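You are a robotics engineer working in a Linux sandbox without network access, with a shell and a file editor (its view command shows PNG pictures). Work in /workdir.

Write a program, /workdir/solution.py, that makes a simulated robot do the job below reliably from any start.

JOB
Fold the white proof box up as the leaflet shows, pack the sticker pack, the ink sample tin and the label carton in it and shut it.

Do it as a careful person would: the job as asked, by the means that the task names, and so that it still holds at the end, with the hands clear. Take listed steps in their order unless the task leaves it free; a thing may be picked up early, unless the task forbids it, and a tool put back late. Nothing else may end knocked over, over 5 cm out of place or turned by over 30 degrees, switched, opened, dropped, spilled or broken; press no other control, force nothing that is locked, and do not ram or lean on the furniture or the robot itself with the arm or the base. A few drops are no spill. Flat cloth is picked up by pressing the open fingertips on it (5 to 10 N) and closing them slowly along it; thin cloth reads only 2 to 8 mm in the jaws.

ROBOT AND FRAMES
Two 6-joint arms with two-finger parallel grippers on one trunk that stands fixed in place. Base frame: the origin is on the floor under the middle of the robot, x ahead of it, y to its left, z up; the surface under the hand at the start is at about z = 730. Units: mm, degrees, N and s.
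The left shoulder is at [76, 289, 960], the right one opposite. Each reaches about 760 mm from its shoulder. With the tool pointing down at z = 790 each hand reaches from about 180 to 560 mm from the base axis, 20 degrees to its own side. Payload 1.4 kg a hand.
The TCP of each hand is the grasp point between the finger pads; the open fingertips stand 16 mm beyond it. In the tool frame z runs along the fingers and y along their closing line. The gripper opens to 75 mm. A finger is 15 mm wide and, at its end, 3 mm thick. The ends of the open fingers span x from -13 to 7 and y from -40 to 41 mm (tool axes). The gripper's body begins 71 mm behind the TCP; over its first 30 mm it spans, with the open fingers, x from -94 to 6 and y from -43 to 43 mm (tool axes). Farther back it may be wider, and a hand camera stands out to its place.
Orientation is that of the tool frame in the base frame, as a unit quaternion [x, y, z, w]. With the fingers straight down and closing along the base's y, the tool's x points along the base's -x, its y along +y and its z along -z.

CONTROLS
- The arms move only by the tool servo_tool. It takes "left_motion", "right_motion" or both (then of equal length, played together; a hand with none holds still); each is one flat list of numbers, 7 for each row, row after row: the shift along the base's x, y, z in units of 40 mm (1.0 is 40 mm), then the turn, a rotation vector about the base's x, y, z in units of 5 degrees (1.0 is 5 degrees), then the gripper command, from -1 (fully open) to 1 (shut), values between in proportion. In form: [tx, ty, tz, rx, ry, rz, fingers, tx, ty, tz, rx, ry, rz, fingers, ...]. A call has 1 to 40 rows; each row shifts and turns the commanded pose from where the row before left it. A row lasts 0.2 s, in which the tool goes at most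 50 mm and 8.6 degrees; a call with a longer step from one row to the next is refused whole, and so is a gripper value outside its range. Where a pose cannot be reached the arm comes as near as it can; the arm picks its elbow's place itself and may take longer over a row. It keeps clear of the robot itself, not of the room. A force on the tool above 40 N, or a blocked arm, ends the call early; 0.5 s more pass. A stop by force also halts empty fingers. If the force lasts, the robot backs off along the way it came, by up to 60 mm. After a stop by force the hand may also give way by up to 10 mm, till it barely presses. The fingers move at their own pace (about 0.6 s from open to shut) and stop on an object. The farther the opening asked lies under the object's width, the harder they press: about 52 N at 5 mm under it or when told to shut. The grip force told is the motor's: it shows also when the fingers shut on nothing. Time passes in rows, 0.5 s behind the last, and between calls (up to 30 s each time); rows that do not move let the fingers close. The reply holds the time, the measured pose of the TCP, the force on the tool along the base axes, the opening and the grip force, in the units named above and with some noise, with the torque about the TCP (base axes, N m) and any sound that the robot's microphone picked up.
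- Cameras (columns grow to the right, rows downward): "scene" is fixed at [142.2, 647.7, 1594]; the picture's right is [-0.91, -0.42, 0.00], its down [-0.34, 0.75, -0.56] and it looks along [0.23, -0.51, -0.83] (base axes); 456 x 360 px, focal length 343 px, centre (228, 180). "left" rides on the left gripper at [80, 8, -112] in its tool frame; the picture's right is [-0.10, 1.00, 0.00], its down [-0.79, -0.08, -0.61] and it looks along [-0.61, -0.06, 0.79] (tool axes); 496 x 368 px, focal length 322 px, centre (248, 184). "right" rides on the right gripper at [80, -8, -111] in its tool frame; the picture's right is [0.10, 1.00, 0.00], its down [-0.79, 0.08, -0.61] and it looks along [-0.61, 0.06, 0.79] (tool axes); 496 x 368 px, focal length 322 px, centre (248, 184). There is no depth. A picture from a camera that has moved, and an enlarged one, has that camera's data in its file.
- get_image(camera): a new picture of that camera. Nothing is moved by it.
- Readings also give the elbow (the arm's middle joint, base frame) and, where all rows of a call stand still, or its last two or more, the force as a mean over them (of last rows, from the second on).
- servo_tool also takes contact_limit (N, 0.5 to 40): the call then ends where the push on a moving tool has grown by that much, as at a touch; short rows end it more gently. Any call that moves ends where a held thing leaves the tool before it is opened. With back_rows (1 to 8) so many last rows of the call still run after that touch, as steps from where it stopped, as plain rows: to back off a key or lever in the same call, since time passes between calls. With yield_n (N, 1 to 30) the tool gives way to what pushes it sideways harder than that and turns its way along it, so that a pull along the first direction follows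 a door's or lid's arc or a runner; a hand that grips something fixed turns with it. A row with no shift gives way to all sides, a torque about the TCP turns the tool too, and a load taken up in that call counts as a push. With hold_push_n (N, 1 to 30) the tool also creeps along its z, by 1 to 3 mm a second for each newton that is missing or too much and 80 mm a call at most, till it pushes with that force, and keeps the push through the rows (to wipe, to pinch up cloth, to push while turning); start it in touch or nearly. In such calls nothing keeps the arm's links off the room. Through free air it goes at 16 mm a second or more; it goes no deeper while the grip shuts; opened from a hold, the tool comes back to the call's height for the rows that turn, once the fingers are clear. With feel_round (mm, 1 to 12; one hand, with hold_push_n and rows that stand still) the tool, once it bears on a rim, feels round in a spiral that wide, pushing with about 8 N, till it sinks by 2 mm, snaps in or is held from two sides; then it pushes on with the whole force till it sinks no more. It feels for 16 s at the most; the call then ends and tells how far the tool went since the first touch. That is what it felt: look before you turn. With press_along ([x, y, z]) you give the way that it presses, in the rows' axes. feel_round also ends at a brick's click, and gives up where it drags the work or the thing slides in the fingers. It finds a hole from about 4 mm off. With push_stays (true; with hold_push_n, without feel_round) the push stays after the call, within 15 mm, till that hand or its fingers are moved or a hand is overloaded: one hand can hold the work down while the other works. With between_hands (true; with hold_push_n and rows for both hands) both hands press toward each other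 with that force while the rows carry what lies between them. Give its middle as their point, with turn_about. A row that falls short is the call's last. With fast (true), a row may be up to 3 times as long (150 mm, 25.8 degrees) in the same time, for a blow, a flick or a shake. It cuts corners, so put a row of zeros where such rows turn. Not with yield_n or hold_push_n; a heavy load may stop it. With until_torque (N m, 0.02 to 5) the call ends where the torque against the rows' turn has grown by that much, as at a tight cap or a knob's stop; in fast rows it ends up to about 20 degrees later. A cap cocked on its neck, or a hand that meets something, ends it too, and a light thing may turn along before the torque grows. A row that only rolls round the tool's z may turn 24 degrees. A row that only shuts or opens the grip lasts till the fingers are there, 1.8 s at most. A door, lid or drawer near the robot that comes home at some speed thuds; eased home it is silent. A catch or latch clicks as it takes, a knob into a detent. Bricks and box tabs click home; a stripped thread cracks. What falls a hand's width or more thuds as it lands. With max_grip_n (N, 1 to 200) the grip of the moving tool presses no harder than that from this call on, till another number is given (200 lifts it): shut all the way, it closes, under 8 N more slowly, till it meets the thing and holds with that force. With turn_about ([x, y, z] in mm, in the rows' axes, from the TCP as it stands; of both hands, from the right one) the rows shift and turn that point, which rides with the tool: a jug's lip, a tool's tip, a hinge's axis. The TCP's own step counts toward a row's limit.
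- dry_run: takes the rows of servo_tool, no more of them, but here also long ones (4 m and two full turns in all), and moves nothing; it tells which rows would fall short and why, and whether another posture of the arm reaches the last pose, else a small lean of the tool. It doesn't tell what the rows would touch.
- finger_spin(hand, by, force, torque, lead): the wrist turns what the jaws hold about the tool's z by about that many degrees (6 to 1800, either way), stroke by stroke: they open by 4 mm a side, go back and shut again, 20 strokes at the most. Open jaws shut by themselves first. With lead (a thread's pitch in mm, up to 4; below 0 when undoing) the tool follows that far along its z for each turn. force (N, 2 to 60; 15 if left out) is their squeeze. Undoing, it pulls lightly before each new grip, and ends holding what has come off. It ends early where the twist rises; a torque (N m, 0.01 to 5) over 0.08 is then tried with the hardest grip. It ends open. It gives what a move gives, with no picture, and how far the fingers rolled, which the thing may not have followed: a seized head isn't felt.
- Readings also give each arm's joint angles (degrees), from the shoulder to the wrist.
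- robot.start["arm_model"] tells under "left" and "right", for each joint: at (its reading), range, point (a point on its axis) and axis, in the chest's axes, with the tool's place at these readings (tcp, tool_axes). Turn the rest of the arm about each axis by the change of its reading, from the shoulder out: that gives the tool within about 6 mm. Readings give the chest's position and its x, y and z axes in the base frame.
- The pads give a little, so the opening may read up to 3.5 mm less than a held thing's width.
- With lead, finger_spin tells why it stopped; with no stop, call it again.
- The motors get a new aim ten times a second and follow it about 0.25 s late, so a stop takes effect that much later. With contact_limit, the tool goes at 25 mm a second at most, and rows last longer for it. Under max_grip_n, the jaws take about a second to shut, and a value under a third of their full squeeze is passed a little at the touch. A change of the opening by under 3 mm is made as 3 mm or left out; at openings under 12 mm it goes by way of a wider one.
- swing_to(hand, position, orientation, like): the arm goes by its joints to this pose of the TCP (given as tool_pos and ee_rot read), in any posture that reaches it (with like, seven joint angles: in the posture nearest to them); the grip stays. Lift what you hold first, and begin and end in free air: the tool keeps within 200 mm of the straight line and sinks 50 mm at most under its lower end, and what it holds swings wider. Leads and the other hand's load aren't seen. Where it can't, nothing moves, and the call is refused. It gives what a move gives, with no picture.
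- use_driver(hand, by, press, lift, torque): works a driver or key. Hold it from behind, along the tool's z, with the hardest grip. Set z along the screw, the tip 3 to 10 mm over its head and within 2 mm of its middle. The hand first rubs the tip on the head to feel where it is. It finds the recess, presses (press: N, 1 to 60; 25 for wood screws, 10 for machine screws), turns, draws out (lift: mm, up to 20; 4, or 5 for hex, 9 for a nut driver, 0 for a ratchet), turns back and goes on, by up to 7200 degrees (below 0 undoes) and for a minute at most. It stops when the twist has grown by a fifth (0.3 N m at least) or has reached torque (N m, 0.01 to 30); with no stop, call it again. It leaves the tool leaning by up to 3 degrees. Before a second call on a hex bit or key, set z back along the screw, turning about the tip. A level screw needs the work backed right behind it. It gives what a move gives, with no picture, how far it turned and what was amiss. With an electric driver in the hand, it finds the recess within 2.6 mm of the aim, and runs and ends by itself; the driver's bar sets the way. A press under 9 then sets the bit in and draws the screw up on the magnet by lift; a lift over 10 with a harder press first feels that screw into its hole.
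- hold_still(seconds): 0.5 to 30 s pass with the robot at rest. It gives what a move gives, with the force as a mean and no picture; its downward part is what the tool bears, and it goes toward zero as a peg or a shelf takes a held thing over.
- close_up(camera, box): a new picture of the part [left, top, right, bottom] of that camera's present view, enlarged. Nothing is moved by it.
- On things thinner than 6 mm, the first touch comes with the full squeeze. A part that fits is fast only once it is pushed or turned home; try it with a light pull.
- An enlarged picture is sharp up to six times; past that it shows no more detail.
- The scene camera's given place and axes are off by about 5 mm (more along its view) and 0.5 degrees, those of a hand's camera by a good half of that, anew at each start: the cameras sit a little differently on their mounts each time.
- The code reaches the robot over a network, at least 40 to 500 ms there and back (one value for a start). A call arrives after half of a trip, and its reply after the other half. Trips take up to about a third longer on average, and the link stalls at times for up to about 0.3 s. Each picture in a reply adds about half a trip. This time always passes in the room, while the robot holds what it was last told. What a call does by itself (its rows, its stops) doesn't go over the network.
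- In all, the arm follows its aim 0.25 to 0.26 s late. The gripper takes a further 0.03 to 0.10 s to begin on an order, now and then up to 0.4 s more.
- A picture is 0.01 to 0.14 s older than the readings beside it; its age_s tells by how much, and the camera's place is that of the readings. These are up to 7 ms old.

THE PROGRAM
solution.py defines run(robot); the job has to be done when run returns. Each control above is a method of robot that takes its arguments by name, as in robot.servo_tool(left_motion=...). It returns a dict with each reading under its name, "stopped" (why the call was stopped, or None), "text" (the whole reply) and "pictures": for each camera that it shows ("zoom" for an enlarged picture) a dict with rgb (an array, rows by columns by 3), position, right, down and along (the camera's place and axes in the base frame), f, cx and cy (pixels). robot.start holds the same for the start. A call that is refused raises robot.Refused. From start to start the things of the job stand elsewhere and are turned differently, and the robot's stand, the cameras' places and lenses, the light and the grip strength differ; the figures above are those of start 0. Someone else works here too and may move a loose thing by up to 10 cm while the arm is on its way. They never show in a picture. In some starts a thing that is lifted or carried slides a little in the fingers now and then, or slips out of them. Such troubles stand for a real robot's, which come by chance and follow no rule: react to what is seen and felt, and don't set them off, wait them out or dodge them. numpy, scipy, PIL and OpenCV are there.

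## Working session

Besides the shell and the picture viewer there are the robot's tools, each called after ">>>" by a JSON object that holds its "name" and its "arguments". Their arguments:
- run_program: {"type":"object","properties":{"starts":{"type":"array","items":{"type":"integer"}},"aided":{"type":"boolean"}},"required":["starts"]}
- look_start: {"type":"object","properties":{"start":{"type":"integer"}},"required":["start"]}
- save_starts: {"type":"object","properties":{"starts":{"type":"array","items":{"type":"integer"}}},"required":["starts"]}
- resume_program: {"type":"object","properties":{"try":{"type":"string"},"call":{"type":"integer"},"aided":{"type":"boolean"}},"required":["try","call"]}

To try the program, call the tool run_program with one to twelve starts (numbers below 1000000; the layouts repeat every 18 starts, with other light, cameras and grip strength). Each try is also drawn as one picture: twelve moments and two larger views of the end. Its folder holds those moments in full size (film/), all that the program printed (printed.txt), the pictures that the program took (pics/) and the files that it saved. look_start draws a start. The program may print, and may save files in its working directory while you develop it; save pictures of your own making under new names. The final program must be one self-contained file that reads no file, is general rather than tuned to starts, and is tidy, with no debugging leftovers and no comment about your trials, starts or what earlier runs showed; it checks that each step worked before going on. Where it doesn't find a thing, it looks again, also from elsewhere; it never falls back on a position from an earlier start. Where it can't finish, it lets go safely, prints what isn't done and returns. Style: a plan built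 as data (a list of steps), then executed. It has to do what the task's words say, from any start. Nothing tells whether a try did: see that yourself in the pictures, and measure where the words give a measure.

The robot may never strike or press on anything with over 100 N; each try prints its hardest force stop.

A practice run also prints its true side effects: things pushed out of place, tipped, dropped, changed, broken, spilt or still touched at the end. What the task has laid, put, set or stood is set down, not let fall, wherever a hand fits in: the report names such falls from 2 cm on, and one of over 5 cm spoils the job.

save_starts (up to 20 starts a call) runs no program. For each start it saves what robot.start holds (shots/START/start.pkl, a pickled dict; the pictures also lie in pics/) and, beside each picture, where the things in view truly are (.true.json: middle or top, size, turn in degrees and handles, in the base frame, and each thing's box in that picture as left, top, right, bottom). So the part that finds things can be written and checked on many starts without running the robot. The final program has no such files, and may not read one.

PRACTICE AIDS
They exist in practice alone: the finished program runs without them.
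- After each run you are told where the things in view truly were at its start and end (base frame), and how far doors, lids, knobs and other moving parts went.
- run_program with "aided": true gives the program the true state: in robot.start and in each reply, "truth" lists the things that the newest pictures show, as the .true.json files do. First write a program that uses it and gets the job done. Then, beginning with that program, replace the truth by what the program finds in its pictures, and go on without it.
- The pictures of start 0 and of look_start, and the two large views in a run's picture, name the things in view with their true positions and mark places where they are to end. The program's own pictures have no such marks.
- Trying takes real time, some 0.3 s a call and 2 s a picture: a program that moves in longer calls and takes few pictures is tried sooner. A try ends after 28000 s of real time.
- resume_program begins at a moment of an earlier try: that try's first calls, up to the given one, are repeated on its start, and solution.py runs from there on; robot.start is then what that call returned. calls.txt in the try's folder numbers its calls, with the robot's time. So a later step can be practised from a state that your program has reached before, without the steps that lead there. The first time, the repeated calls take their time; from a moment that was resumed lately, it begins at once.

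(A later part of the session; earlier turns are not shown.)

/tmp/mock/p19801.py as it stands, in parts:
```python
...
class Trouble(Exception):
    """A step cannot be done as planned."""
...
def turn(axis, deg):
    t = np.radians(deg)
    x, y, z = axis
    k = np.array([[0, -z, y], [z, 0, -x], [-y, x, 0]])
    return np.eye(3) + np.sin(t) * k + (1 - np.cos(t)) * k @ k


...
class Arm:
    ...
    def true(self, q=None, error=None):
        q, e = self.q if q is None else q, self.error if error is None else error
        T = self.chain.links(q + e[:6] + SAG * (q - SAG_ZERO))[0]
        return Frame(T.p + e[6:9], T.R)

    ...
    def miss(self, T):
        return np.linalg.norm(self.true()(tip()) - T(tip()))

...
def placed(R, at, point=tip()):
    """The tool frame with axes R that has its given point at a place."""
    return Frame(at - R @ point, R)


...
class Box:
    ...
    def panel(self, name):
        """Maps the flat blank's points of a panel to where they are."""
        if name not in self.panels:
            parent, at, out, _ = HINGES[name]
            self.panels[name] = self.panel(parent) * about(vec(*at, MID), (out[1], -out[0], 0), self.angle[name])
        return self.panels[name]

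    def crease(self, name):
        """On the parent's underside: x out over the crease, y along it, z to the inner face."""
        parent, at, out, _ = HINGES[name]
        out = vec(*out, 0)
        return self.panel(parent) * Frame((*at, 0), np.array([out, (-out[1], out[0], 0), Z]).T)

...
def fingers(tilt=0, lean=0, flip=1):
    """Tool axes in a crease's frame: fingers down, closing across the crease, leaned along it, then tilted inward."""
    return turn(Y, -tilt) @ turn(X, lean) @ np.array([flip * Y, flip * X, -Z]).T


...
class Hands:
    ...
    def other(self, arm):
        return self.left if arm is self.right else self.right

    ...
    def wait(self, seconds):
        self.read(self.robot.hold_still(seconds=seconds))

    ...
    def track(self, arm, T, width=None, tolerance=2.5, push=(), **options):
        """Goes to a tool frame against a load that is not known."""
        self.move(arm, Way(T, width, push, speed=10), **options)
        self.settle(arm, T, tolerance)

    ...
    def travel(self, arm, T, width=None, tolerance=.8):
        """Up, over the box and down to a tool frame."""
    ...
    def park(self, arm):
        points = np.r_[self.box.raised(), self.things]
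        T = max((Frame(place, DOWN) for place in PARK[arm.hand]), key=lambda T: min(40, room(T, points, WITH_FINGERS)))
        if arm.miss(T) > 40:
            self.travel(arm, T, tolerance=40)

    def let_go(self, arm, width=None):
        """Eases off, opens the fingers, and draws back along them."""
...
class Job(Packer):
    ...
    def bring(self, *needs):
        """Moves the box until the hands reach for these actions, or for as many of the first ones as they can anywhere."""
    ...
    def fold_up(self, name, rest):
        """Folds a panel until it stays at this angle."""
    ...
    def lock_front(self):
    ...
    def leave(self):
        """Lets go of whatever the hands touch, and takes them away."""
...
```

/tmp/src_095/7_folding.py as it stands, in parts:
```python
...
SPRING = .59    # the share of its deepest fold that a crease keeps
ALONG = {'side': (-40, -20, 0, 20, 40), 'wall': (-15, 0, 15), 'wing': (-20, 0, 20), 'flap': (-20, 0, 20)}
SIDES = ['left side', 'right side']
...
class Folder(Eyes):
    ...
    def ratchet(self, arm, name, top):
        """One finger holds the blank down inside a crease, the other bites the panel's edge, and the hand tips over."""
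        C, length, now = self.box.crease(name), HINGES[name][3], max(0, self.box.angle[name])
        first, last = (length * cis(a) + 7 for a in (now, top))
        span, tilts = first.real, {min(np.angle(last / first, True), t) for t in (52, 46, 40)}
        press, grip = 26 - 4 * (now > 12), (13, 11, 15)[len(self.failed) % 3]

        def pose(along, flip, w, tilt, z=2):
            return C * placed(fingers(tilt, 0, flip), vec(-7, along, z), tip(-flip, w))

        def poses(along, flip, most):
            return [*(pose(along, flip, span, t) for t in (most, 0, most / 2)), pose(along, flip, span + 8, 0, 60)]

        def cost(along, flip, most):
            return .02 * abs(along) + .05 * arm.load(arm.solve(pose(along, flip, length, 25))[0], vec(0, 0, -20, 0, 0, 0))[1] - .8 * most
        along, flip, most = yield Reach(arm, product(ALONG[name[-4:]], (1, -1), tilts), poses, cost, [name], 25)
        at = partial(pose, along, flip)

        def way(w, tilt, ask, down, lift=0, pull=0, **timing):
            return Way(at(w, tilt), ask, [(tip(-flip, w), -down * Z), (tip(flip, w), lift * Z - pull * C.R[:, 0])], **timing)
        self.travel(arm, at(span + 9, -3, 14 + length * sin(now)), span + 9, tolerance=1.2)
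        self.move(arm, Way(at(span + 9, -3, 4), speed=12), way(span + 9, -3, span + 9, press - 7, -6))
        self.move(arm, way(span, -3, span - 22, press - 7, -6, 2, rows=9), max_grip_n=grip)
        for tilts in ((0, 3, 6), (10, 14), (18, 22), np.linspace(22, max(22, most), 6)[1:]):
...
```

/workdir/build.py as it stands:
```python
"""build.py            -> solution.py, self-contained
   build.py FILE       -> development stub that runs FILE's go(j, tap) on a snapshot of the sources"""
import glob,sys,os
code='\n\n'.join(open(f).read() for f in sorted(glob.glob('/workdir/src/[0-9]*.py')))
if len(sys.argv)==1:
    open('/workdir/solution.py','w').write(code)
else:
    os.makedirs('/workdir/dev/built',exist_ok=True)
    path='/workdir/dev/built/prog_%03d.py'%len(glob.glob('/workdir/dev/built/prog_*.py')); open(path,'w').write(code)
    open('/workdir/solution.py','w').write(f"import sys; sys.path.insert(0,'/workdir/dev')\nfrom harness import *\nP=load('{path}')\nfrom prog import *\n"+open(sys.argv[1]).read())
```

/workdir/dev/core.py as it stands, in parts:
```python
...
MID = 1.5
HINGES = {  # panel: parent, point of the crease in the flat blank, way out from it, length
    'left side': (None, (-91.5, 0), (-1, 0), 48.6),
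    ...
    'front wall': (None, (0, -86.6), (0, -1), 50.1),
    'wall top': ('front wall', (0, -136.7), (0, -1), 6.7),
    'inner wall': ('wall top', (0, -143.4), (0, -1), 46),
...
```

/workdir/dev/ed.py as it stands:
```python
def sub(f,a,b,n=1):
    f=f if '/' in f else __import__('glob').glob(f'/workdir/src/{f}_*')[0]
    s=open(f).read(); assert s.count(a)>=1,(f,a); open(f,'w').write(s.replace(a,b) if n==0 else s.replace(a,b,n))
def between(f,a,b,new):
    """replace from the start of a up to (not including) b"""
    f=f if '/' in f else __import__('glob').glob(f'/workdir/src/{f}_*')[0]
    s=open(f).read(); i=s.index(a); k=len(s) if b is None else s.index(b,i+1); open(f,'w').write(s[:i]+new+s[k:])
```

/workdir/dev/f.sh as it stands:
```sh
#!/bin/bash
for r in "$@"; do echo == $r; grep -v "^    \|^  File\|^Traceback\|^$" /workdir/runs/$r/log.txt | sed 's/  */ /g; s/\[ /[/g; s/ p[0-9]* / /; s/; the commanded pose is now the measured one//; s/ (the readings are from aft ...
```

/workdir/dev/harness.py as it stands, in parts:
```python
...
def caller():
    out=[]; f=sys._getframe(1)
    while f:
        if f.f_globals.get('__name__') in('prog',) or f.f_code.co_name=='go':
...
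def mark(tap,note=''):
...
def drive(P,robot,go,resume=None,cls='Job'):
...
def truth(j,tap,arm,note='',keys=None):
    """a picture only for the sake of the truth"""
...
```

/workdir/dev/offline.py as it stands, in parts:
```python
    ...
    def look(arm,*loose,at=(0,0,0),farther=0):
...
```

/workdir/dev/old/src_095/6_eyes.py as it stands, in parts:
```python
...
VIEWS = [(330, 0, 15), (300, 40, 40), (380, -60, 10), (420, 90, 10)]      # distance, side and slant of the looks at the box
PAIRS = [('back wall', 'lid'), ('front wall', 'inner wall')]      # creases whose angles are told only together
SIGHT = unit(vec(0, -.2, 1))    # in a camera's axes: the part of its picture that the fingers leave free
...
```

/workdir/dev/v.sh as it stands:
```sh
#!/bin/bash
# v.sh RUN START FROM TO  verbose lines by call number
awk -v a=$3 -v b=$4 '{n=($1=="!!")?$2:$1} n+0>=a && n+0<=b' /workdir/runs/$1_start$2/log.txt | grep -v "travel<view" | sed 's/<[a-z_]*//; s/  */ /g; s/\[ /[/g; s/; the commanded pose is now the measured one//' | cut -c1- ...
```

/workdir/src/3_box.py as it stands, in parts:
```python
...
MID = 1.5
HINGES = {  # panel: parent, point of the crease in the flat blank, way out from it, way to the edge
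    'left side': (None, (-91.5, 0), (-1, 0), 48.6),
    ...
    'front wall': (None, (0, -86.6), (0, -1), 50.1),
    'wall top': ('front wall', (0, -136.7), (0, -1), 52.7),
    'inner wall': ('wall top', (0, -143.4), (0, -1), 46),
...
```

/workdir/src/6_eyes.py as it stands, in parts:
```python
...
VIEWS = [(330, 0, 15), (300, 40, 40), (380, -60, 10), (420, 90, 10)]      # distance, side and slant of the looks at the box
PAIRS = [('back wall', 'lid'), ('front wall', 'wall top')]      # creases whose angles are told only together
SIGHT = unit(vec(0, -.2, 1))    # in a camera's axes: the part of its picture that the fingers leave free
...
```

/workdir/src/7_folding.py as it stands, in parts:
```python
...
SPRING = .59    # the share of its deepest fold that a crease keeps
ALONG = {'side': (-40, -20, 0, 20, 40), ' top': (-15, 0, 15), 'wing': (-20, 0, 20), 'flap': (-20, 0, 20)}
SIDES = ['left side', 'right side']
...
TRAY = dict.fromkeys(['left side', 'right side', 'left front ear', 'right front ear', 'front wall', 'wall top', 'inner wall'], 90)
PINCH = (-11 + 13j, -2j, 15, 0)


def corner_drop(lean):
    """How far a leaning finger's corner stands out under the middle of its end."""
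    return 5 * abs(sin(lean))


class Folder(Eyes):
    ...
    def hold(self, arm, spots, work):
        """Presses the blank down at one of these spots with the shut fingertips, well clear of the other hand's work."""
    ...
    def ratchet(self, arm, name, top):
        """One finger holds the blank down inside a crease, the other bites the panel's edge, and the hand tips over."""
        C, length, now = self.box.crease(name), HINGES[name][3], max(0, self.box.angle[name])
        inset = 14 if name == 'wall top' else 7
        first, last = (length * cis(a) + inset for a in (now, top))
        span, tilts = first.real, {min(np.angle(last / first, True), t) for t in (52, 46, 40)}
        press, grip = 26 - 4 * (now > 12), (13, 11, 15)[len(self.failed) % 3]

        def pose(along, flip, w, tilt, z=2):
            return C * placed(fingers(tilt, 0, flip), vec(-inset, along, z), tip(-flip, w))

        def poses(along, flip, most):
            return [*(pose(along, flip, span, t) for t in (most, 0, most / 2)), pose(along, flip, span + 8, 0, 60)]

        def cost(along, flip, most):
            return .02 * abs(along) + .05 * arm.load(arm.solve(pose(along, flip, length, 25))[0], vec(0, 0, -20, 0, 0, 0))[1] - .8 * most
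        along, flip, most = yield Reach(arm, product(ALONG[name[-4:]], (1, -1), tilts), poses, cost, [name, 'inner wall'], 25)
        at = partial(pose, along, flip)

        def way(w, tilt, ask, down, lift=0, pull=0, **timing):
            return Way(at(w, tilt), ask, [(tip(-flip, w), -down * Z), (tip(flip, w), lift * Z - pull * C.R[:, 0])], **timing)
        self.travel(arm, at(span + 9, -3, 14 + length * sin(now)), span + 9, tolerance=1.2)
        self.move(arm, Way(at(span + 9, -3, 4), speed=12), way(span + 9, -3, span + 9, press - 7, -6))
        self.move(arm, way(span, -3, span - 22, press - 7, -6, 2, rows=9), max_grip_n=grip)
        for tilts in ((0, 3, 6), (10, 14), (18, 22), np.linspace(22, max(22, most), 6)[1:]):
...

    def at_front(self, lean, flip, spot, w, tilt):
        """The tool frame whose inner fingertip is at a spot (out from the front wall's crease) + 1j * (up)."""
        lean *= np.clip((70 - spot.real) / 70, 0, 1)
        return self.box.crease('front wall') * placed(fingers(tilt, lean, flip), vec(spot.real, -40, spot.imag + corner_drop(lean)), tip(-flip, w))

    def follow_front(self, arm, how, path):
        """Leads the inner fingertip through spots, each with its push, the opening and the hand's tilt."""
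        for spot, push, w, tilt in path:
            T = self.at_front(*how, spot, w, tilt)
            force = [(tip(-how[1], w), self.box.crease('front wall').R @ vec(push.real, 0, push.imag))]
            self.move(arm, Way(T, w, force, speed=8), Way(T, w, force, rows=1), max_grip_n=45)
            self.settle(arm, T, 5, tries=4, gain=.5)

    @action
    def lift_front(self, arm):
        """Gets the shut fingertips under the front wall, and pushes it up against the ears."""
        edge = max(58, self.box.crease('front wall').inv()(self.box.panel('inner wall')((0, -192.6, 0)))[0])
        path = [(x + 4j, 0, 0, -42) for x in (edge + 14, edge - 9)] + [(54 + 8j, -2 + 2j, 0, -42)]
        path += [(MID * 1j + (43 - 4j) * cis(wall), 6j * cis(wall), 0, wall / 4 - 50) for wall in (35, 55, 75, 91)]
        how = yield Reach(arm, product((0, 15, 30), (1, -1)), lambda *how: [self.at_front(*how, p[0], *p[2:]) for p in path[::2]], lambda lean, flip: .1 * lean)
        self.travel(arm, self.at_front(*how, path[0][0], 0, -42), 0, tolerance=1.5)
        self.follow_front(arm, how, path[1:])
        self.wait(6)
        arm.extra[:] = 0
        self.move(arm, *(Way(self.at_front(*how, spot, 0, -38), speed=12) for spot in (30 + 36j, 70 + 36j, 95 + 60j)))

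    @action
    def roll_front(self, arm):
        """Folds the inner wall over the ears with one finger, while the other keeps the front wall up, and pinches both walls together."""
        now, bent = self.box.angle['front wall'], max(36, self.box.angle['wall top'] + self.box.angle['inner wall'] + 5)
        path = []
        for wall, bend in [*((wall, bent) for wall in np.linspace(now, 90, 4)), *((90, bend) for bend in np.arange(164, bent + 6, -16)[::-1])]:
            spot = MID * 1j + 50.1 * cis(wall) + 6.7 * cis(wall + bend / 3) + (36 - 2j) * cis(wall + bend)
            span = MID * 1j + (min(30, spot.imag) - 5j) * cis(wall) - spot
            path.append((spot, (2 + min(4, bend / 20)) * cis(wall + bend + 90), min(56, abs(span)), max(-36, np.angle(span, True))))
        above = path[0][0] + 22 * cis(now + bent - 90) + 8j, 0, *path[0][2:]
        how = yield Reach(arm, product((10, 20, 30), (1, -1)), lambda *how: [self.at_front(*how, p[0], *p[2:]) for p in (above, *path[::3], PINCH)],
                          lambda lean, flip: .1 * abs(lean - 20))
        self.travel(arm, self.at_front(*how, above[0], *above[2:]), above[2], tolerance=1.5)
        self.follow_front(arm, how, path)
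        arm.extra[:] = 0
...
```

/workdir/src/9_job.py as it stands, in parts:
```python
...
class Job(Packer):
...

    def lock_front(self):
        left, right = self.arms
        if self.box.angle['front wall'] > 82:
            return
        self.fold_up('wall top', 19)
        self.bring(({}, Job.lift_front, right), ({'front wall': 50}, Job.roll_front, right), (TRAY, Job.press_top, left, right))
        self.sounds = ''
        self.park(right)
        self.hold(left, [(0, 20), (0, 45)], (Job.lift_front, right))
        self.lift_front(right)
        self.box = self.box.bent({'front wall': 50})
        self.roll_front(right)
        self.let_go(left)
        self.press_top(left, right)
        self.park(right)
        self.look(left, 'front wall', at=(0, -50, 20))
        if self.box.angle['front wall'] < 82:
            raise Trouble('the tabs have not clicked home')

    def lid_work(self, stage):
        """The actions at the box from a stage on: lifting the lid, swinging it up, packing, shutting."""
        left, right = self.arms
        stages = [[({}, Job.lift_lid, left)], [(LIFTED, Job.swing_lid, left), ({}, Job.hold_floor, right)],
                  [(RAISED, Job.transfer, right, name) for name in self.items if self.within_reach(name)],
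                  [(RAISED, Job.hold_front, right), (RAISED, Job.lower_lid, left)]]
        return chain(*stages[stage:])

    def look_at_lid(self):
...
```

View /workdir/runs/096_start5/film/11_1040s.png

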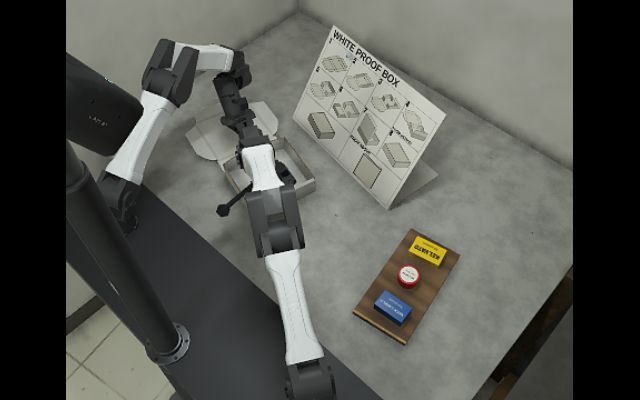

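```bash
cd /workdir; python3 - <<'E'
import sys; sys.path.insert(0,'dev')
from ed import *
sub('3',"'wall top': ('front wall', (0, -136.7), (0, -1), 52.7)","'wall top': ('front wall', (0, -136.7), (0, -1), 6.7)")
sub('3',"way out from it, way to the edge","way out from it, length")
sub('7',"' top': (-15, 0, 15)","'wall': (-15, 0, 15)")
sub('7',"poses, cost, [name, 'inner wall'], 25)","poses, cost, [name], 25)")
sub('6',"('front wall', 'wall top')]","('front wall', 'inner wall')]")
sub('7',"inset = 14 if name == 'wall top' else 7\n        first, last = (length * cis(a) + inset for a in (now, top))","first, last = (length * cis(a) + 7 for a in (now, top))")
sub('7',"vec(-inset, along, z), tip(-flip, w))","vec(-7, along, z), tip(-flip, w))")
sub('7',"PINCH = (-11 + 13j, -2j, 15, 0)\n","")
between('7',"    def at_front",None,'''    def at_front(self, lean, flip, spot, w, tilt):
        """The tool frame whose inner fingertip is at a spot: (out from the front wall's crease) + 1j * (up)."""
        lean *= np.clip((70 - spot.real) / 70, 0, 1)
        return self.box.crease('front wall') * placed(fingers(tilt, lean, flip), vec(spot.real, -40, spot.imag + corner_drop(lean)), tip(-flip, w))

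    def follow_front(self, arm, how, path):
        """Leads the inner fingertip through spots, each with the opening, the hand's tilt and the finger's push."""
        for spot, w, tilt, push in path:
            T = self.at_front(*how, spot, w, tilt)
            force = [(tip(-how[1], w), self.box.crease('front wall').R @ vec(push.real, 0, push.imag))]
            self.move(arm, Way(T, w, force, speed=8), Way(T, w, force, rows=1), max_grip_n=45)
            self.settle(arm, T, 6, gain=.5)
        arm.extra[:] = 0

    @action
    def lift_front(self, arm):
        """Gets the shut fingertips under the front wall, and pushes it up against the ears."""
        edge = max(58, self.box.crease('front wall').inv()(self.box.panel('inner wall')((0, -192.6, 0)))[0])
        path = [(edge + 14 + 4j, 0, -42, 0), (edge - 9 + 4j, 0, -42, 0), (56 + 9j, 0, -42, -3 + 2j)]
        path += [(MID * 1j + 44 * cis(wall), 0, wall / 4 - 50, 6j * cis(wall)) for wall in (30, 50, 72, 94)]
        how = yield Reach(arm, product((0, 15, 30), (1, -1)), lambda *how: [self.at_front(*how, *p[:3]) for p in path[::2]], lambda lean, flip: .1 * lean)
        self.travel(arm, self.at_front(*how, *path[0][:3]), 0, tolerance=1.5)
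        self.follow_front(arm, how, path[1:])
        self.wait(6)
        self.move(arm, *(Way(self.at_front(*how, spot, 0, -38), speed=12) for spot in (30 + 36j, 70 + 36j, 100 + 60j)))

    @action
    def roll_front(self, arm):
        """Folds the inner wall over the ears with one finger, while the other keeps the front wall up, and pinches both walls together."""
        now, bent = self.box.angle['front wall'], max(36, self.box.angle['wall top'] + self.box.angle['inner wall'] + 5)
        path = []
        for wall, bend in [*((wall, bent) for wall in np.linspace(now, 90, 4)), *((90, bend) for bend in np.arange(164, bent + 6, -16)[::-1])]:
            spot = MID * 1j + 50.1 * cis(wall) + 6.7 * cis(wall + bend / 4) + (min(38, 24 + bend / 6) - 1j) * cis(wall + bend)
            span = MID * 1j + (min(30, spot.imag) - 6j) * cis(wall) - spot
            path.append((spot, min(56, abs(span)), max(-36, np.angle(span, True)), (2 + min(3, bend / 25)) * cis(wall + bend + 90)))
        above, pinch = (path[0][0] + 32 * cis(now + bent - 90), *path[0][1:3]), (-9 + 16j, 10, 0)
        how = yield Reach(arm, product((20, 30), (1, -1)), lambda *how: [self.at_front(*how, *p[:3]) for p in (above, *path[::3], pinch)],
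                          lambda lean, flip: .1 * lean)
        self.travel(arm, self.at_front(*how, *above), above[1], tolerance=1.5)
        self.follow_front(arm, how, path)
        for force in (20, 45, 45, 45):
            self.move(arm, Way(self.at_front(*how, *pinch), 0, rows=8), max_grip_n=force)
            if arm.opening < PINCHED:
                break
        self.move(arm, Way(arm.true(), 0, rows=3), max_grip_n=20)

    @action
    def press_top(self, arm, other):
        """Presses on the front wall's top while the other hand eases its pinch, so that the inner wall's tabs go down into their slots."""
        def pose(along, yaw, lean, tilt, z, out=-5):
            return self.box.crease('front wall') * placed(turn(Y, -tilt) @ turn(X, lean) @ turn(Z, yaw) @ fingers(), vec(out, along, z))
        how = yield Reach(arm, product((68, 78), (60, 90, 120, 240, 270, 300), (-30, -20, -10, 0), (0, 10, 20, 30)),
                          lambda *how: [pose(*how, 80), pose(*how, 52)],
                          lambda along, yaw, lean, tilt: .1 * (along + abs(yaw % 180 - 90) + abs(tilt - 10)), press=30)
        pinch, out = other.true(), -5
        for _ in range(5):
            self.travel(arm, pose(*how, 75, out), 0, tolerance=2)
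            self.track(arm, pose(*how, 62, out), tolerance=1)
            arm.extra[:] = 0
            for force, w in ((4, 0), (10, 0), (16, 12), (24, 12), (30, 0), (30, 15), (34, 0), (34, 12)):
                self.move(arm, Way(pose(*how, 54, out), push=[(tip(), -force * Z)], speed=4))
                aside, _, height = self.box.crease('front wall').inv()(arm.true()(tip()))
                if height < 46 - force / 3 or self.clicked():
                    break
                if w != other.width:
                    self.move(other, Way(pinch, w, rows=8), max_grip_n=20)
            if self.clicked():
                self.wait(3)
            self.let_go(arm)
            if self.clicked():
                return
            self.move(other, Way(pinch, 0, rows=8), max_grip_n=20)
            out += 4 * np.sign(out - aside)

    def clicked(self):
        return self.sounds.count('click') >= 2
''')
sub('7',"\n\n\ndef corner_drop","\nPINCHED = 10.5  # the opening at which the front wall, an ear and the inner wall lie close\n\n\ndef corner_drop")
between('9',"    def lock_front","    def lid_work",'''    def lock_front(self):
        left, right = self.arms
        work = [({}, Job.lift_front, right), ({'front wall': 45}, Job.roll_front, right), (TRAY, Job.press_top, left, right)]
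        for _ in range(7):
            if self.box.angle['front wall'] > 82:
                return
            stage = int(self.box.angle['front wall'] > 30)
            if not stage:
                self.fold_up('inner wall', 19)
            self.bring(*work[stage:])
            self.park(right)
            self.hold(left, [(0, 20), (0, 45)], work[stage][1:])
            self.sounds = ''
            work[stage][1](self, right)
            if stage and right.opening < PINCHED + 1:
                self.box = self.box.bent({**TRAY, 'wall top': 58, 'inner wall': 122})
                self.let_go(left)
                with suppress(Trouble):
                    self.look(left, at=(0, 30, 0))
                    self.press_top(left, right)
            self.let_go(right, 26 if self.clicked() else OPEN)
            self.leave()
            self.box = self.box.bent(TRAY if self.clicked() else {'wall top': 6 + 14 * stage})
            self.look(left, 'front wall', *['inner wall'] * (not self.clicked()), at=(0, -50, 20))
        raise Trouble('the tabs do not click home')

''')
E
sed -n 1,12p src/7_folding.py
cat > dev/x_front.py <<'E'
def run(robot): drive(P,robot,go,[('095_start0',391),('095_start5',438),('095_start12',420),('095_start8',411),('095_start14',477),('095_start16',451),('095_start1',656)])
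def go(j,tap):
    left,right=j.arms
    settle,move=Job.settle,Job.move
    def st(arm,note):
        C=j.box.crease('front wall').inv(); T=right.true()
        a,b=sorted((C(T(tip(s,right.opening)))[::2] for s in (1,-1)),key=lambda p:p[0])
        truth(j,tap,right,f'{note} in{a} out{b} w{right.opening} F{np.round(C.R@arm.force)[::2]}' if arm is right else f'{note} L{C(left.true()(tip()))[::2]} w{right.opening} F{np.round(C.R@arm.force)[::2]}','FW WT IW LS RS')
    def move2(j,arm,*w,**k):
        r=move(j,arm,*w,**k)
        if caller().startswith('roll_front') and k.get('max_grip_n') and len(w)==1: st(arm,'pinch')
        if caller().startswith('press_top'): st(left,'press')
        return r
    def settle2(j,arm,T,*a,**k):
        settle(j,arm,T,*a,**k)
        if k.get('gain')==.5: st(arm,f'miss {arm.miss(T):.0f}')
    Job.move,Job.settle=move2,settle2
    j.lock_front()
    mark(tap,'4 front')
E
python3 build.py dev/x_front.py; timeout 300 python3 dev/offline.py 13 2>&1 | tail -8
```

```text
# ---------------------------------------------------------------- folding

SPRING = .59    # the share of its deepest fold that a crease keeps
ALONG = {'side': (-40, -20, 0, 20, 40), 'wall': (-15, 0, 15), 'wing': (-20, 0, 20), 'flap': (-20, 0, 20)}
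SIDES = ['left side', 'right side']
EARS = ['left back ear', 'right back ear', 'left front ear', 'right front ear']
TRAY = dict.fromkeys(['left side', 'right side', 'left front ear', 'right front ear', 'front wall', 'wall top', 'inner wall'], 90)
PINCHED = 10.5  # the opening at which the front wall, an ear and the inner wall lie close


def corner_drop(lean):
    """How far a leaning finger's corner stands out under the middle of its end."""
13 edge190 s>l340,100,-11 ratchet52 ratchet52 roll140 lay c>l380,140,-15 ratchet46 ratchet40 ratchet40 roll134 lay hold roll_ear hold roll_ear hold roll_ear!2 hold!3 roll_ear ratchet46 c>l400,140,0 hold(0,45,0,-40) lift_fron ratchet46 ratchet40 roll131 lay ratchet52 ratchet52 roll152!1 ratchet52 ratchet52 roll104 hold_floo lift_lid(-1,0) hold_floo swing_lid(40,)!3 transfer(0,-30,0,0) transfer(0,-30,8,0)!3 transfer(0,-30,0,0) hold_fron lower_lid press_lid 20s
```

>>> {"name": "resume_program", "arguments": {"try": "095_start12", "call": 420, "aided": true}}

```text
start 12: the program ran to its end; ended at 1459 s after 368 calls; force stops 0; side effects: none; picture: runs/100_start12/film.png
truly, at the start (base frame, mm): white proof box middle [481.0, 125.0, 731.0], turned 36.0 degrees; sticker pack middle [351.0, -285.0, 749.0], turned -76.0 degrees; white proof box inside top [480.0, 126.0, 733.0], turned 36.0 degrees; ink sample tin middle [438.0, -273.0, 753.0], turned -79.0 degrees; label carton middle [525.0, -247.0, 752.0], turned -83.0 degrees; proofs board middle [442.0, -267.0, 737.0], turned -79.0 degrees; white proof box left back ear middle [322.0, 147.0, 731.0], turned to 0.0 degrees (shut 90.0, open 0.0); white proof box left side middle [387.0, 56.0, 731.0], turned to 0.0 degrees (shut 90.0, open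 0.0); white proof box left lid wing middle [265.0, 242.0, 731.0], turned to 0.0 degrees (shut 90.0, open 0.0); white proof box left front ear middle [453.0, -35.0, 731.0], turned to -0.0 degrees (shut 90.0, open 0.0); white proof box back wall middle [416.0, 215.0, 731.0], turned to -0.0 degrees (shut 90.0, open 0.0); white proof box lid middle [354.0, 302.0, 731.0], turned to 0.0 degrees (shut 90.0, open 0.0); white proof box front wall middle [547.0, 34.0, 731.0], turned to -0.0 degrees (shut 90.0, open 0.0); white proof box inner wall middle [580.0, -11.0, 731.0], turned to -0.0 degrees (shut 90.0, open 0.0); white proof box wall top middle [564.0, 11.0, 731.0], turned to -0.0 degrees (shut 90.0, open 0.0); white proof box lid flap middle [294.0, 384.0, 731.0], turned to 0.0 degrees (shut 90.0, open 0.0)
truly, at the end (base frame, mm): white proof box middle [427.0, 226.0, 732.0], turned 0.0 degrees; sticker pack middle [351.0, -285.0, 749.0], turned -76.0 degrees; white proof box inside top [427.0, 227.0, 733.0], turned 0.0 degrees; ink sample tin middle [438.0, -273.0, 753.0], turned -79.0 degrees; label carton middle [525.0, -247.0, 752.0], turned -83.0 degrees; white proof box wall top middle [427.0, 142.0, 782.0], turned to 90.5 degrees (shut 90.0, open 0.0); white proof box left side middle [335.0, 226.0, 757.0], turned to 89.4 degrees (shut 90.0, open 0.0); white proof box left back ear middle [363.0, 313.0, 757.0], turned to 82.3 degrees (shut 90.0, open 0.0); white proof box inner wall middle [427.0, 146.0, 757.0], turned to 88.7 degrees (shut 90.0, open 0.0); white proof box left front ear middle [364.0, 142.0, 757.0], turned to 89.6 degrees (shut 90.0, open 0.0); white proof box front wall middle [427.0, 139.0, 757.0], turned to 89.4 degrees (shut 90.0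, open 0.0); white proof box right side middle [518.0, 226.0, 757.0], turned to 89.4 degrees (shut 90.0, open 0.0); white proof box back wall middle [426.0, 338.0, 732.0], turned to -0.1 degrees (shut 90.0, open 0.0); proofs board middle [442.0, -267.0, 737.0], turned -79.0 degrees; white proof box lid middle [426.0, 444.0, 731.0], turned to 0.1 degrees (shut 90.0, open 0.0); white proof box left lid wing middle [320.0, 447.0, 732.0], turned to 0.1 degrees (shut 90.0, open 0.0)
truly, parts that move: white proof box left back ear turns from 90 (shut) to 0 (open) degrees: 0 at the start, 0 to 82.3 on the way, 82.3 at the end; white proof box left side turns from 90 (shut) to 0 (open) degrees: 0 at the start, 0 to 92.2 on the way, 89.4 at the end; white proof box left lid wing turns from 90 (shut) to 0 (open) degrees: 0 at the start, 0 to 0.1 on the way, 0.1 at the end; white proof box left front ear turns from 90 (shut) to 0 (open) degrees: -0 at the start, -0 to 114.8 on the way, 89.6 at the end; white proof box back wall turns from 90 (shut) to 0 (open) degrees: -0 at the start, -1.5 to 0.5 on the way, -0.1 at the end; white proof box lid turns from 90 (shut) to 0 (open) degrees: 0 at the start, -0.1 to 1.1 on the way, 0.1 at the end; white proof box front wall turns from 90 (shut) to 0 (open) degrees: -0 at the start, -1 to 92.2 on the way, 89.4 at the end; white proof box inner wall turns from 90 (shut) to 0 (open) degrees: -0 at the start, -0 to 126.9 on the way, 88.7 at the end
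```

```bash
cd /workdir; W=125 dev/f.sh 100_start12
```

```text
== 100_start12
 T 580 miss 15 in[-26.4 31.5] out[-5.4 31.8] w21.0 F[-5. 2.] [2.7 6.1 0.2] LS=86 RS=87 FW=90 WT=21 IW=127
 T 582 pinch in[-21. 32.] out[-4.8 31.3] w16.2 F[1. 4.] [2.7 6.1 0.2] LS=87 RS=87 FW=90 WT=30 IW=126
 T 584 pinch in[-13.8 31.5] out[-5.1 31.3] w8.7 F[-4. 3.] [2.7 6.1 0.2] LS=87 RS=88 FW=91 WT=52 IW=124
 T 586 pinch in[-14.4 32.5] out[-5.4 32.3] w9.0 F[-5. -1.] [2.7 6.1 0.2] LS=88 RS=88 FW=90 WT=54 IW=122
 !! 590 travel<view left hand out of reach, approached as far as the arm can: row 14 (row 14: the arm would meet the other ar
 !! 593 travel<view left hand out of reach, approached as far as the arm can: row 2 (row 2: the arm would meet the other arm;
 roll_front[20,-1] p28-28 t1205 [422.1 230.1 -1.1] e[-0.6 -0.4 -0.1] s0.77
 why lock_front<go [78. 270. -10. 30.] ik,room,trunk,other [18.3 27.6 30.1 18.4] [0 1 3 2]
 roll_front[20,-1] p29-30 t1232 [424. 226.2 -0.6] e[0.3 -1.3 -0.7] s0.67 LS=91(83) FW=58(53) WT=20(32) IW=85(76) LFE=90(85)
 T 636 miss 11 in[-4.3 53. ] out[34.6 26.1] w47.3 F[1. 4.] [-0.2 1.4 0.4] LS=84 RS=87 FW=62 WT=33 IW=80
 T 641 miss 8 in[-15.3 52.5] out[23.6 25.6] w47.3 F[-0. 2.] [-0.2 1.4 0.4] LS=86 RS=87 FW=64 WT=34 IW=82
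 T 646 miss 6 in[-26.1 50.7] out[16.2 29.5] w47.3 F[2. 3.] [-0.2 1.4 0.4] LS=90 RS=87 FW=72 WT=34 IW=82
 T 648 miss 5 in[-36.1 48.2] out[9.2 34.7] w47.3 F[-2. 3.] [-0.2 1.4 0.4] LS=92 RS=87 FW=76 WT=34 IW=82
 T 653 miss 11 in[-35.9 45.7] out[6.1 44.2] w42.0 F[-1. 10.] [-0.2 1.4 0.4] LS=92 RS=87 FW=84 WT=8 IW=106
 T 658 miss 17 in[-34.6 43.1] out[2.5 43.9] w37.2 F[2. 14.] [-0.2 1.7 0.4] LS=92 RS=87 FW=89 WT=3 IW=110
 T 663 miss 21 in[-30.7 41.2] out[2.1 42.4] w32.8 F[0. 21.] [-0.2 1.7 0.4] LS=92 RS=87 FW=91 WT=3 IW=111
 T 665 pinch in[-28. 47.] out[0.5 45.9] w28.6 F[1. 7.] [-0.2 1.7 0.4] LS=92 RS=87 FW=90 WT=6 IW=108
 T 667 pinch in[-25.7 46.9] out[0.2 45.7] w26.0 F[4. 6.] [-0.2 1.7 0.4] LS=92 RS=87 FW=91 WT=-1 IW=116
 T 669 pinch in[-24.3 46.4] out[0.6 45.4] w24.9 F[4. 6.] [-0.2 1.7 0.4] LS=92 RS=87 FW=91 WT=-1 IW=118
 T 671 pinch in[-24.4 47.8] out[0. 46.7] w24.4 F[4. 6.] [-0.2 1.7 0.4] LS=92 RS=87 FW=91 WT=-1 IW=118
 T 673 pinch in[-24.6 49.5] out[-0.5 48.2] w24.1 F[-6. -2.] [-0.2 1.7 0.4] LS=92 RS=87 FW=91 WT=0 IW=117
 roll_front[30,-1] p43-44 t1323 [421.3 226.7 -0.1] e[-1.4 -0.7 -0.2] s0.66 LS=89(83) WT=20(16) IW=69(76) LFE=91(85)
 T 700 miss 16 in[2.2 58.2] out[45.7 28.7] w52.6 F[0. -1.] [1.4 1.5 0.2] LS=83 RS=87 FW=53 WT=18 IW=88
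 T 705 miss 4 in[-13.2 67. ] out[29.7 36.7] w52.6 F[1. 1.] [1.4 1.5 0.2] LS=83 RS=87 FW=58 WT=17 IW=82
 T 710 miss 6 in[-26. 60.5] out[17. 30.2] w52.6 F[1. 2.] [1.4 1.5 0.2] LS=83 RS=87 FW=63 WT=19 IW=88
 T 712 miss 5 in[-35.7 56.3] out[11.2 32.5] w52.6 F[2. 2.] [1.4 1.5 0.2] LS=82 RS=86 FW=72 WT=19 IW=88
 T 715 miss 5 in[-37.1 48.7] out[6.5 38.2] w44.8 F[-1. 2.] [1.4 1.5 0.2] LS=85 RS=86 FW=82 WT=20 IW=92
 T 718 miss 6 in[-32.4 39. ] out[6.2 37.8] w38.6 F[-1. 2.] [1.4 1.5 0.2] LS=87 RS=87 FW=84 WT=24 IW=103
 T 723 miss 5 in[-25.5 30.8] out[5.3 32.1] w30.8 F[3. 4.] [1.4 1.5 0.2] LS=87 RS=87 FW=88 WT=29 IW=115
 T 728 miss 7 in[-17.5 28.1] out[2.6 29.2] w20.2 F[3. 3.] [1.4 1.5 0.2] LS=87 RS=87 FW=90 WT=32 IW=124
 T 730 pinch in[-12.4 29.1] out[0.2 29. ] w12.6 F[-2. 4.] [1.4 1.5 0.2] LS=87 RS=87 FW=90 WT=46 IW=124
 T 732 pinch in[-9.3 29.6] out[-0.9 29.5] w8.4 F[-4. 1.] [1.4 1.5 0.2] LS=88 RS=88 FW=91 WT=56 IW=123
 T 734 pinch in[-8.9 29.8] out[-0.5 29.8] w8.4 F[-4. -1.] [1.4 1.5 0.2] LS=88 RS=88 FW=91 WT=56 IW=122
 roll_front[30,-1] p56-56 t1391 [421.8 227.5 -0. ] e[-0.9 -0. -0.1] s0.83
 T 749 press L[-6.2 53.1] w8.1 F[-1. 7.] [0.9 0. 0.1] LS=88 RS=88 FW=90 WT=58 IW=121
 T 751 press L[-6.9 51.8] w8.1 F[-0. 12.] [0.9 0. 0.1] LS=88 RS=88 FW=90 WT=58 IW=121
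 T 753 press L[-8. 50.1] w8.1 F[1. 17.] [0.9 0. 0.1] LS=88 RS=88 FW=90 WT=58 IW=121
 T 755 press L[-8.5 50.3] w12.6 F[0. 16.] [0.9 0. 0.1] LS=88 RS=88 FW=90 WT=59 IW=113
 T 757 press L[-8.6 48. ] w12.3 F[-0. 25.] [0.9 0. 0.1] LS=88 RS=88 FW=90 WT=71 IW=102
 T 759 press L[-9.3 44.6] w12.3 F[-0. 29.] [0.9 0. 0.1] LS=88 RS=88 FW=89 WT=72 IW=102
 T 761 press L[-9. 44.7] w8.7 F[-1. 28.] [0.9 0. 0.1] LS=88 RS=88 FW=90 WT=70 IW=110
 T 763 press L[-9. 44.7] w8.7 F[0. 28.] [0.9 0. 0.1] LS=88 RS=88 FW=90 WT=70 IW=110
 !! 764 press_top<lock_front heard: click, click
 T 765 press L[-9.7 43.3] w14.6 F[-1. 28.] [0.9 0. 0.1] LS=89 RS=89 FW=90 WT=90 IW=90
 T 767 press L[-9.7 43.3] w14.6 F[-0. 27.] [0.9 0. 0.1] LS=89 RS=89 FW=90 WT=90 IW=90
 !! 772 let_go<lock_front right hand out of reach, approached as far as the arm can: row 4 (row 4: the arm would meet the oth
 !! 774 settle<let_go right hand out of reach, approached as far as the arm can: row 1 (row 1: the arm would meet the other a
 press_top[68,270,-10,10] p67-68 t1458 [423.3 226.7 0.2] e[0.6 -0.8 0.1] s0.83
== 788 t1458 4 front
end 788 t1458
```

```bash
cd /workdir; N=200 W=135 dev/f.sh 100_start12 | head -32; grep "dry" runs/100_start12/log.txt | cut -c1-200 | sort | uniq -c | sort -rn | head -8; dev/v.sh 100 12 586 612 | sed 's/ dq.*//' | cut -c1-130
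```

```text
== 100_start12
resume ('095_start12', 420) off 0.0
 ratchet[-15,-1,46] p0-1 t965 [440.9 232.8 -7. ] e[-1.8 -0.5 0.2] s0.79 IW=8(11) RFE=83(83)
 ratchet[-15,-1,39] p2-3 t1013 [441.4 232. -7.1] e[-1.2 -0.5 0.1] s0.78 IW=28(26)
 route lift_front 3/3 [441.4 232. -7.1] -> [420. 220. 0.] 0s
 carry[0,0,1,0] p4-4 t1031 [419.2 221.2 -0.3] e[-2.5 -1.4 -0.4] s0.79
 T 481 miss 6 in[92.7 8.3] out[92.7 8.3] w0.0 F[2. 2.] [2.5 1.5 0.4] LS=82 RS=85 FW=0 WT=-0 IW=26
 T 486 miss 7 in[53.2 13.7] out[53.2 13.7] w0.0 F[5. 0.] [2.5 1.7 0.4] LS=82 RS=85 FW=12 WT=8 IW=42
 T 491 miss 19 in[28.4 40.1] out[28.4 40.1] w0.0 F[6. 2.] [1.3 4. -0.4] LS=82 RS=85 FW=51 WT=2 IW=28
 T 496 miss 14 in[19.9 46.7] out[19.9 46.7] w0.0 F[1. 2.] [1.3 4. -0.4] LS=80 RS=84 FW=63 WT=2 IW=28
 T 501 miss 8 in[10. 50.1] out[10. 50.1] w0.0 F[3. 7.] [1.3 4. -0.4] LS=80 RS=84 FW=74 WT=1 IW=28
 T 506 miss 6 in[-6.4 50.4] out[-6.4 50.4] w0.0 F[6. 12.] [1.6 4. -0.4] LS=80 RS=83 FW=92 WT=2 IW=28
 lift_front[0,-1] p11-12 t1112 [420.2 224.4 -0.9] e[-0.5 -1.1 0. ] s0.80 RS=81(82) FW=51(47) WT=6(1) IW=18(28) LFE=85(85)
 T 535 miss 3 in[35.6 79. ] out[80.7 45.3] w56.3 F[0. 0.] [0.7 1.1 0.2] LS=80 RS=82 FW=57 WT=1 IW=28
 T 538 miss 6 in[23. 79.1] out[69.1 46.7] w56.3 F[-3. -2.] [0.7 1.1 0.2] LS=80 RS=82 FW=64 WT=1 IW=28
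 T 543 miss 4 in[3.4 83.1] out[49.3 50.5] w56.3 F[-1. -2.] [0.7 1.1 0.2] LS=80 RS=82 FW=78 WT=2 IW=28
 T 545 miss 3 in[-15.3 84.7] out[30.4 51.8] w56.3 F[3. 1.] [0.7 1.1 0.2] LS=80 RS=82 FW=87 WT=4 IW=33
 T 547 miss 4 in[-23.4 79.7] out[22.8 47. ] w56.6 F[2. 3.] [0.7 1.1 0.2] LS=80 RS=82 FW=90 WT=6 IW=38
 T 550 miss 5 in[-30.4 70.7] out[15.9 38.2] w56.6 F[0. 3.] [0.7 1.1 0.2] LS=80 RS=82 FW=91 WT=11 IW=50
 T 555 miss 7 in[-35. 59.8] out[12.5 29. ] w56.6 F[4. 4.] [0.7 1.1 0.2] LS=80 RS=82 FW=91 WT=14 IW=68
 T 560 miss 7 in[-34.9 49.4] out[11.9 30. ] w50.7 F[3. 5.] [0.7 1.1 0.2] LS=80 RS=82 FW=91 WT=12 IW=92
 T 562 miss 5 in[-33.9 45.9] out[9.5 36.3] w44.5 F[1. 6.] [0.7 1.1 0.2] LS=81 RS=82 FW=91 WT=10 IW=99
 T 567 miss 5 in[-31.8 39.5] out[6.7 38.6] w38.6 F[1. 8.] [0.7 1.1 0.2] LS=83 RS=83 FW=91 WT=11 IW=110
 T 572 miss 6 in[-28. 31.8] out[2.8 32.9] w30.8 F[-1. 8.] [0.7 1.1 0.2] LS=84 RS=84 FW=90 WT=15 IW=118
 !! 575 settle<follow_front stopped in row 1 (right hand): the held thing left the tool
 T 580 miss 15 in[-26.4 31.5] out[-5.4 31.8] w21.0 F[-5. 2.] [2.7 6.1 0.2] LS=86 RS=87 FW=90 WT=21 IW=127
 T 582 pinch in[-21. 32.] out[-4.8 31.3] w16.2 F[1. 4.] [2.7 6.1 0.2] LS=87 RS=87 FW=90 WT=30 IW=126
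 T 584 pinch in[-13.8 31.5] out[-5.1 31.3] w8.7 F[-4. 3.] [2.7 6.1 0.2] LS=87 RS=88 FW=91 WT=52 IW=124
 T 586 pinch in[-14.4 32.5] out[-5.4 32.3] w9.0 F[-5. -1.] [2.7 6.1 0.2] LS=88 RS=88 FW=90 WT=54 IW=122
 !! 590 travel<view left hand out of reach, approached as far as the arm can: row 14 (row 14: the arm would meet the other arm; short b
 !! 593 travel<view left hand out of reach, approached as far as the arm can: row 2 (row 2: the arm would meet the other arm; short by 
 roll_front[20,-1] p28-28 t1205 [422.1 230.1 -1.1] e[-0.6 -0.4 -0.1] s0.77
      6     dry left hand would fall short: row 2, 3, 4, 5 (row 2: the arm would meet the other arm; short by 135.0 mm and 23.0 degrees; another posture of the arm reaches the last pose)
      2     dry left hand would fall short: row 2, 3, 4, 5, 6, 10, 11 (row 2: the arm would meet the other arm; short by 135.0 mm and 23.0 degrees; no clear posture reaches the last pose
      1     dry left hand would fall short: row 8, 9 (row 8: the arm would meet the other arm; short by 14.0 mm and 2.0 degrees; no clear posture reaches the last pose from here; it does
      1     dry left hand would fall short: row 7, 8 (row 7: the arm would meet the other arm; short by 32.0 mm and 4.0 degrees; no clear posture reaches the last pose from here; it does
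      1     dry left hand would fall short: row 2, 3, 4, 5, 9, 10 (row 2: the arm would meet the other arm; short by 135.0 mm and 23.0 degrees; no clear posture reaches the last pose fro
      1     dry left hand would fall short: row 2, 3, 4, 5, 6 (row 2: the arm would meet the other arm; short by 135.0 mm and 23.0 degrees; another posture of the arm reaches the last po
 587 let_go l [-0.5 44.9 5.6] miss [1. -3.6 4.4] w 0.0 F [1. 2. 0.]
 588 let_go l [-0.7 102.2 72.3] miss [-0.7 -1.3 -0.2] w 0.0 F [-2. -2. -1.]
 611 let_go r [-32.6 -80.9 36. ] miss [1.8 2.8 3.1] w 75.0 F [2. 3. -1.]
 612 let_go r [-68.2 -86.6 113.8] miss [-0.2 -0.8 -2.5] w 75.0 F [4. 8. 0.]
```

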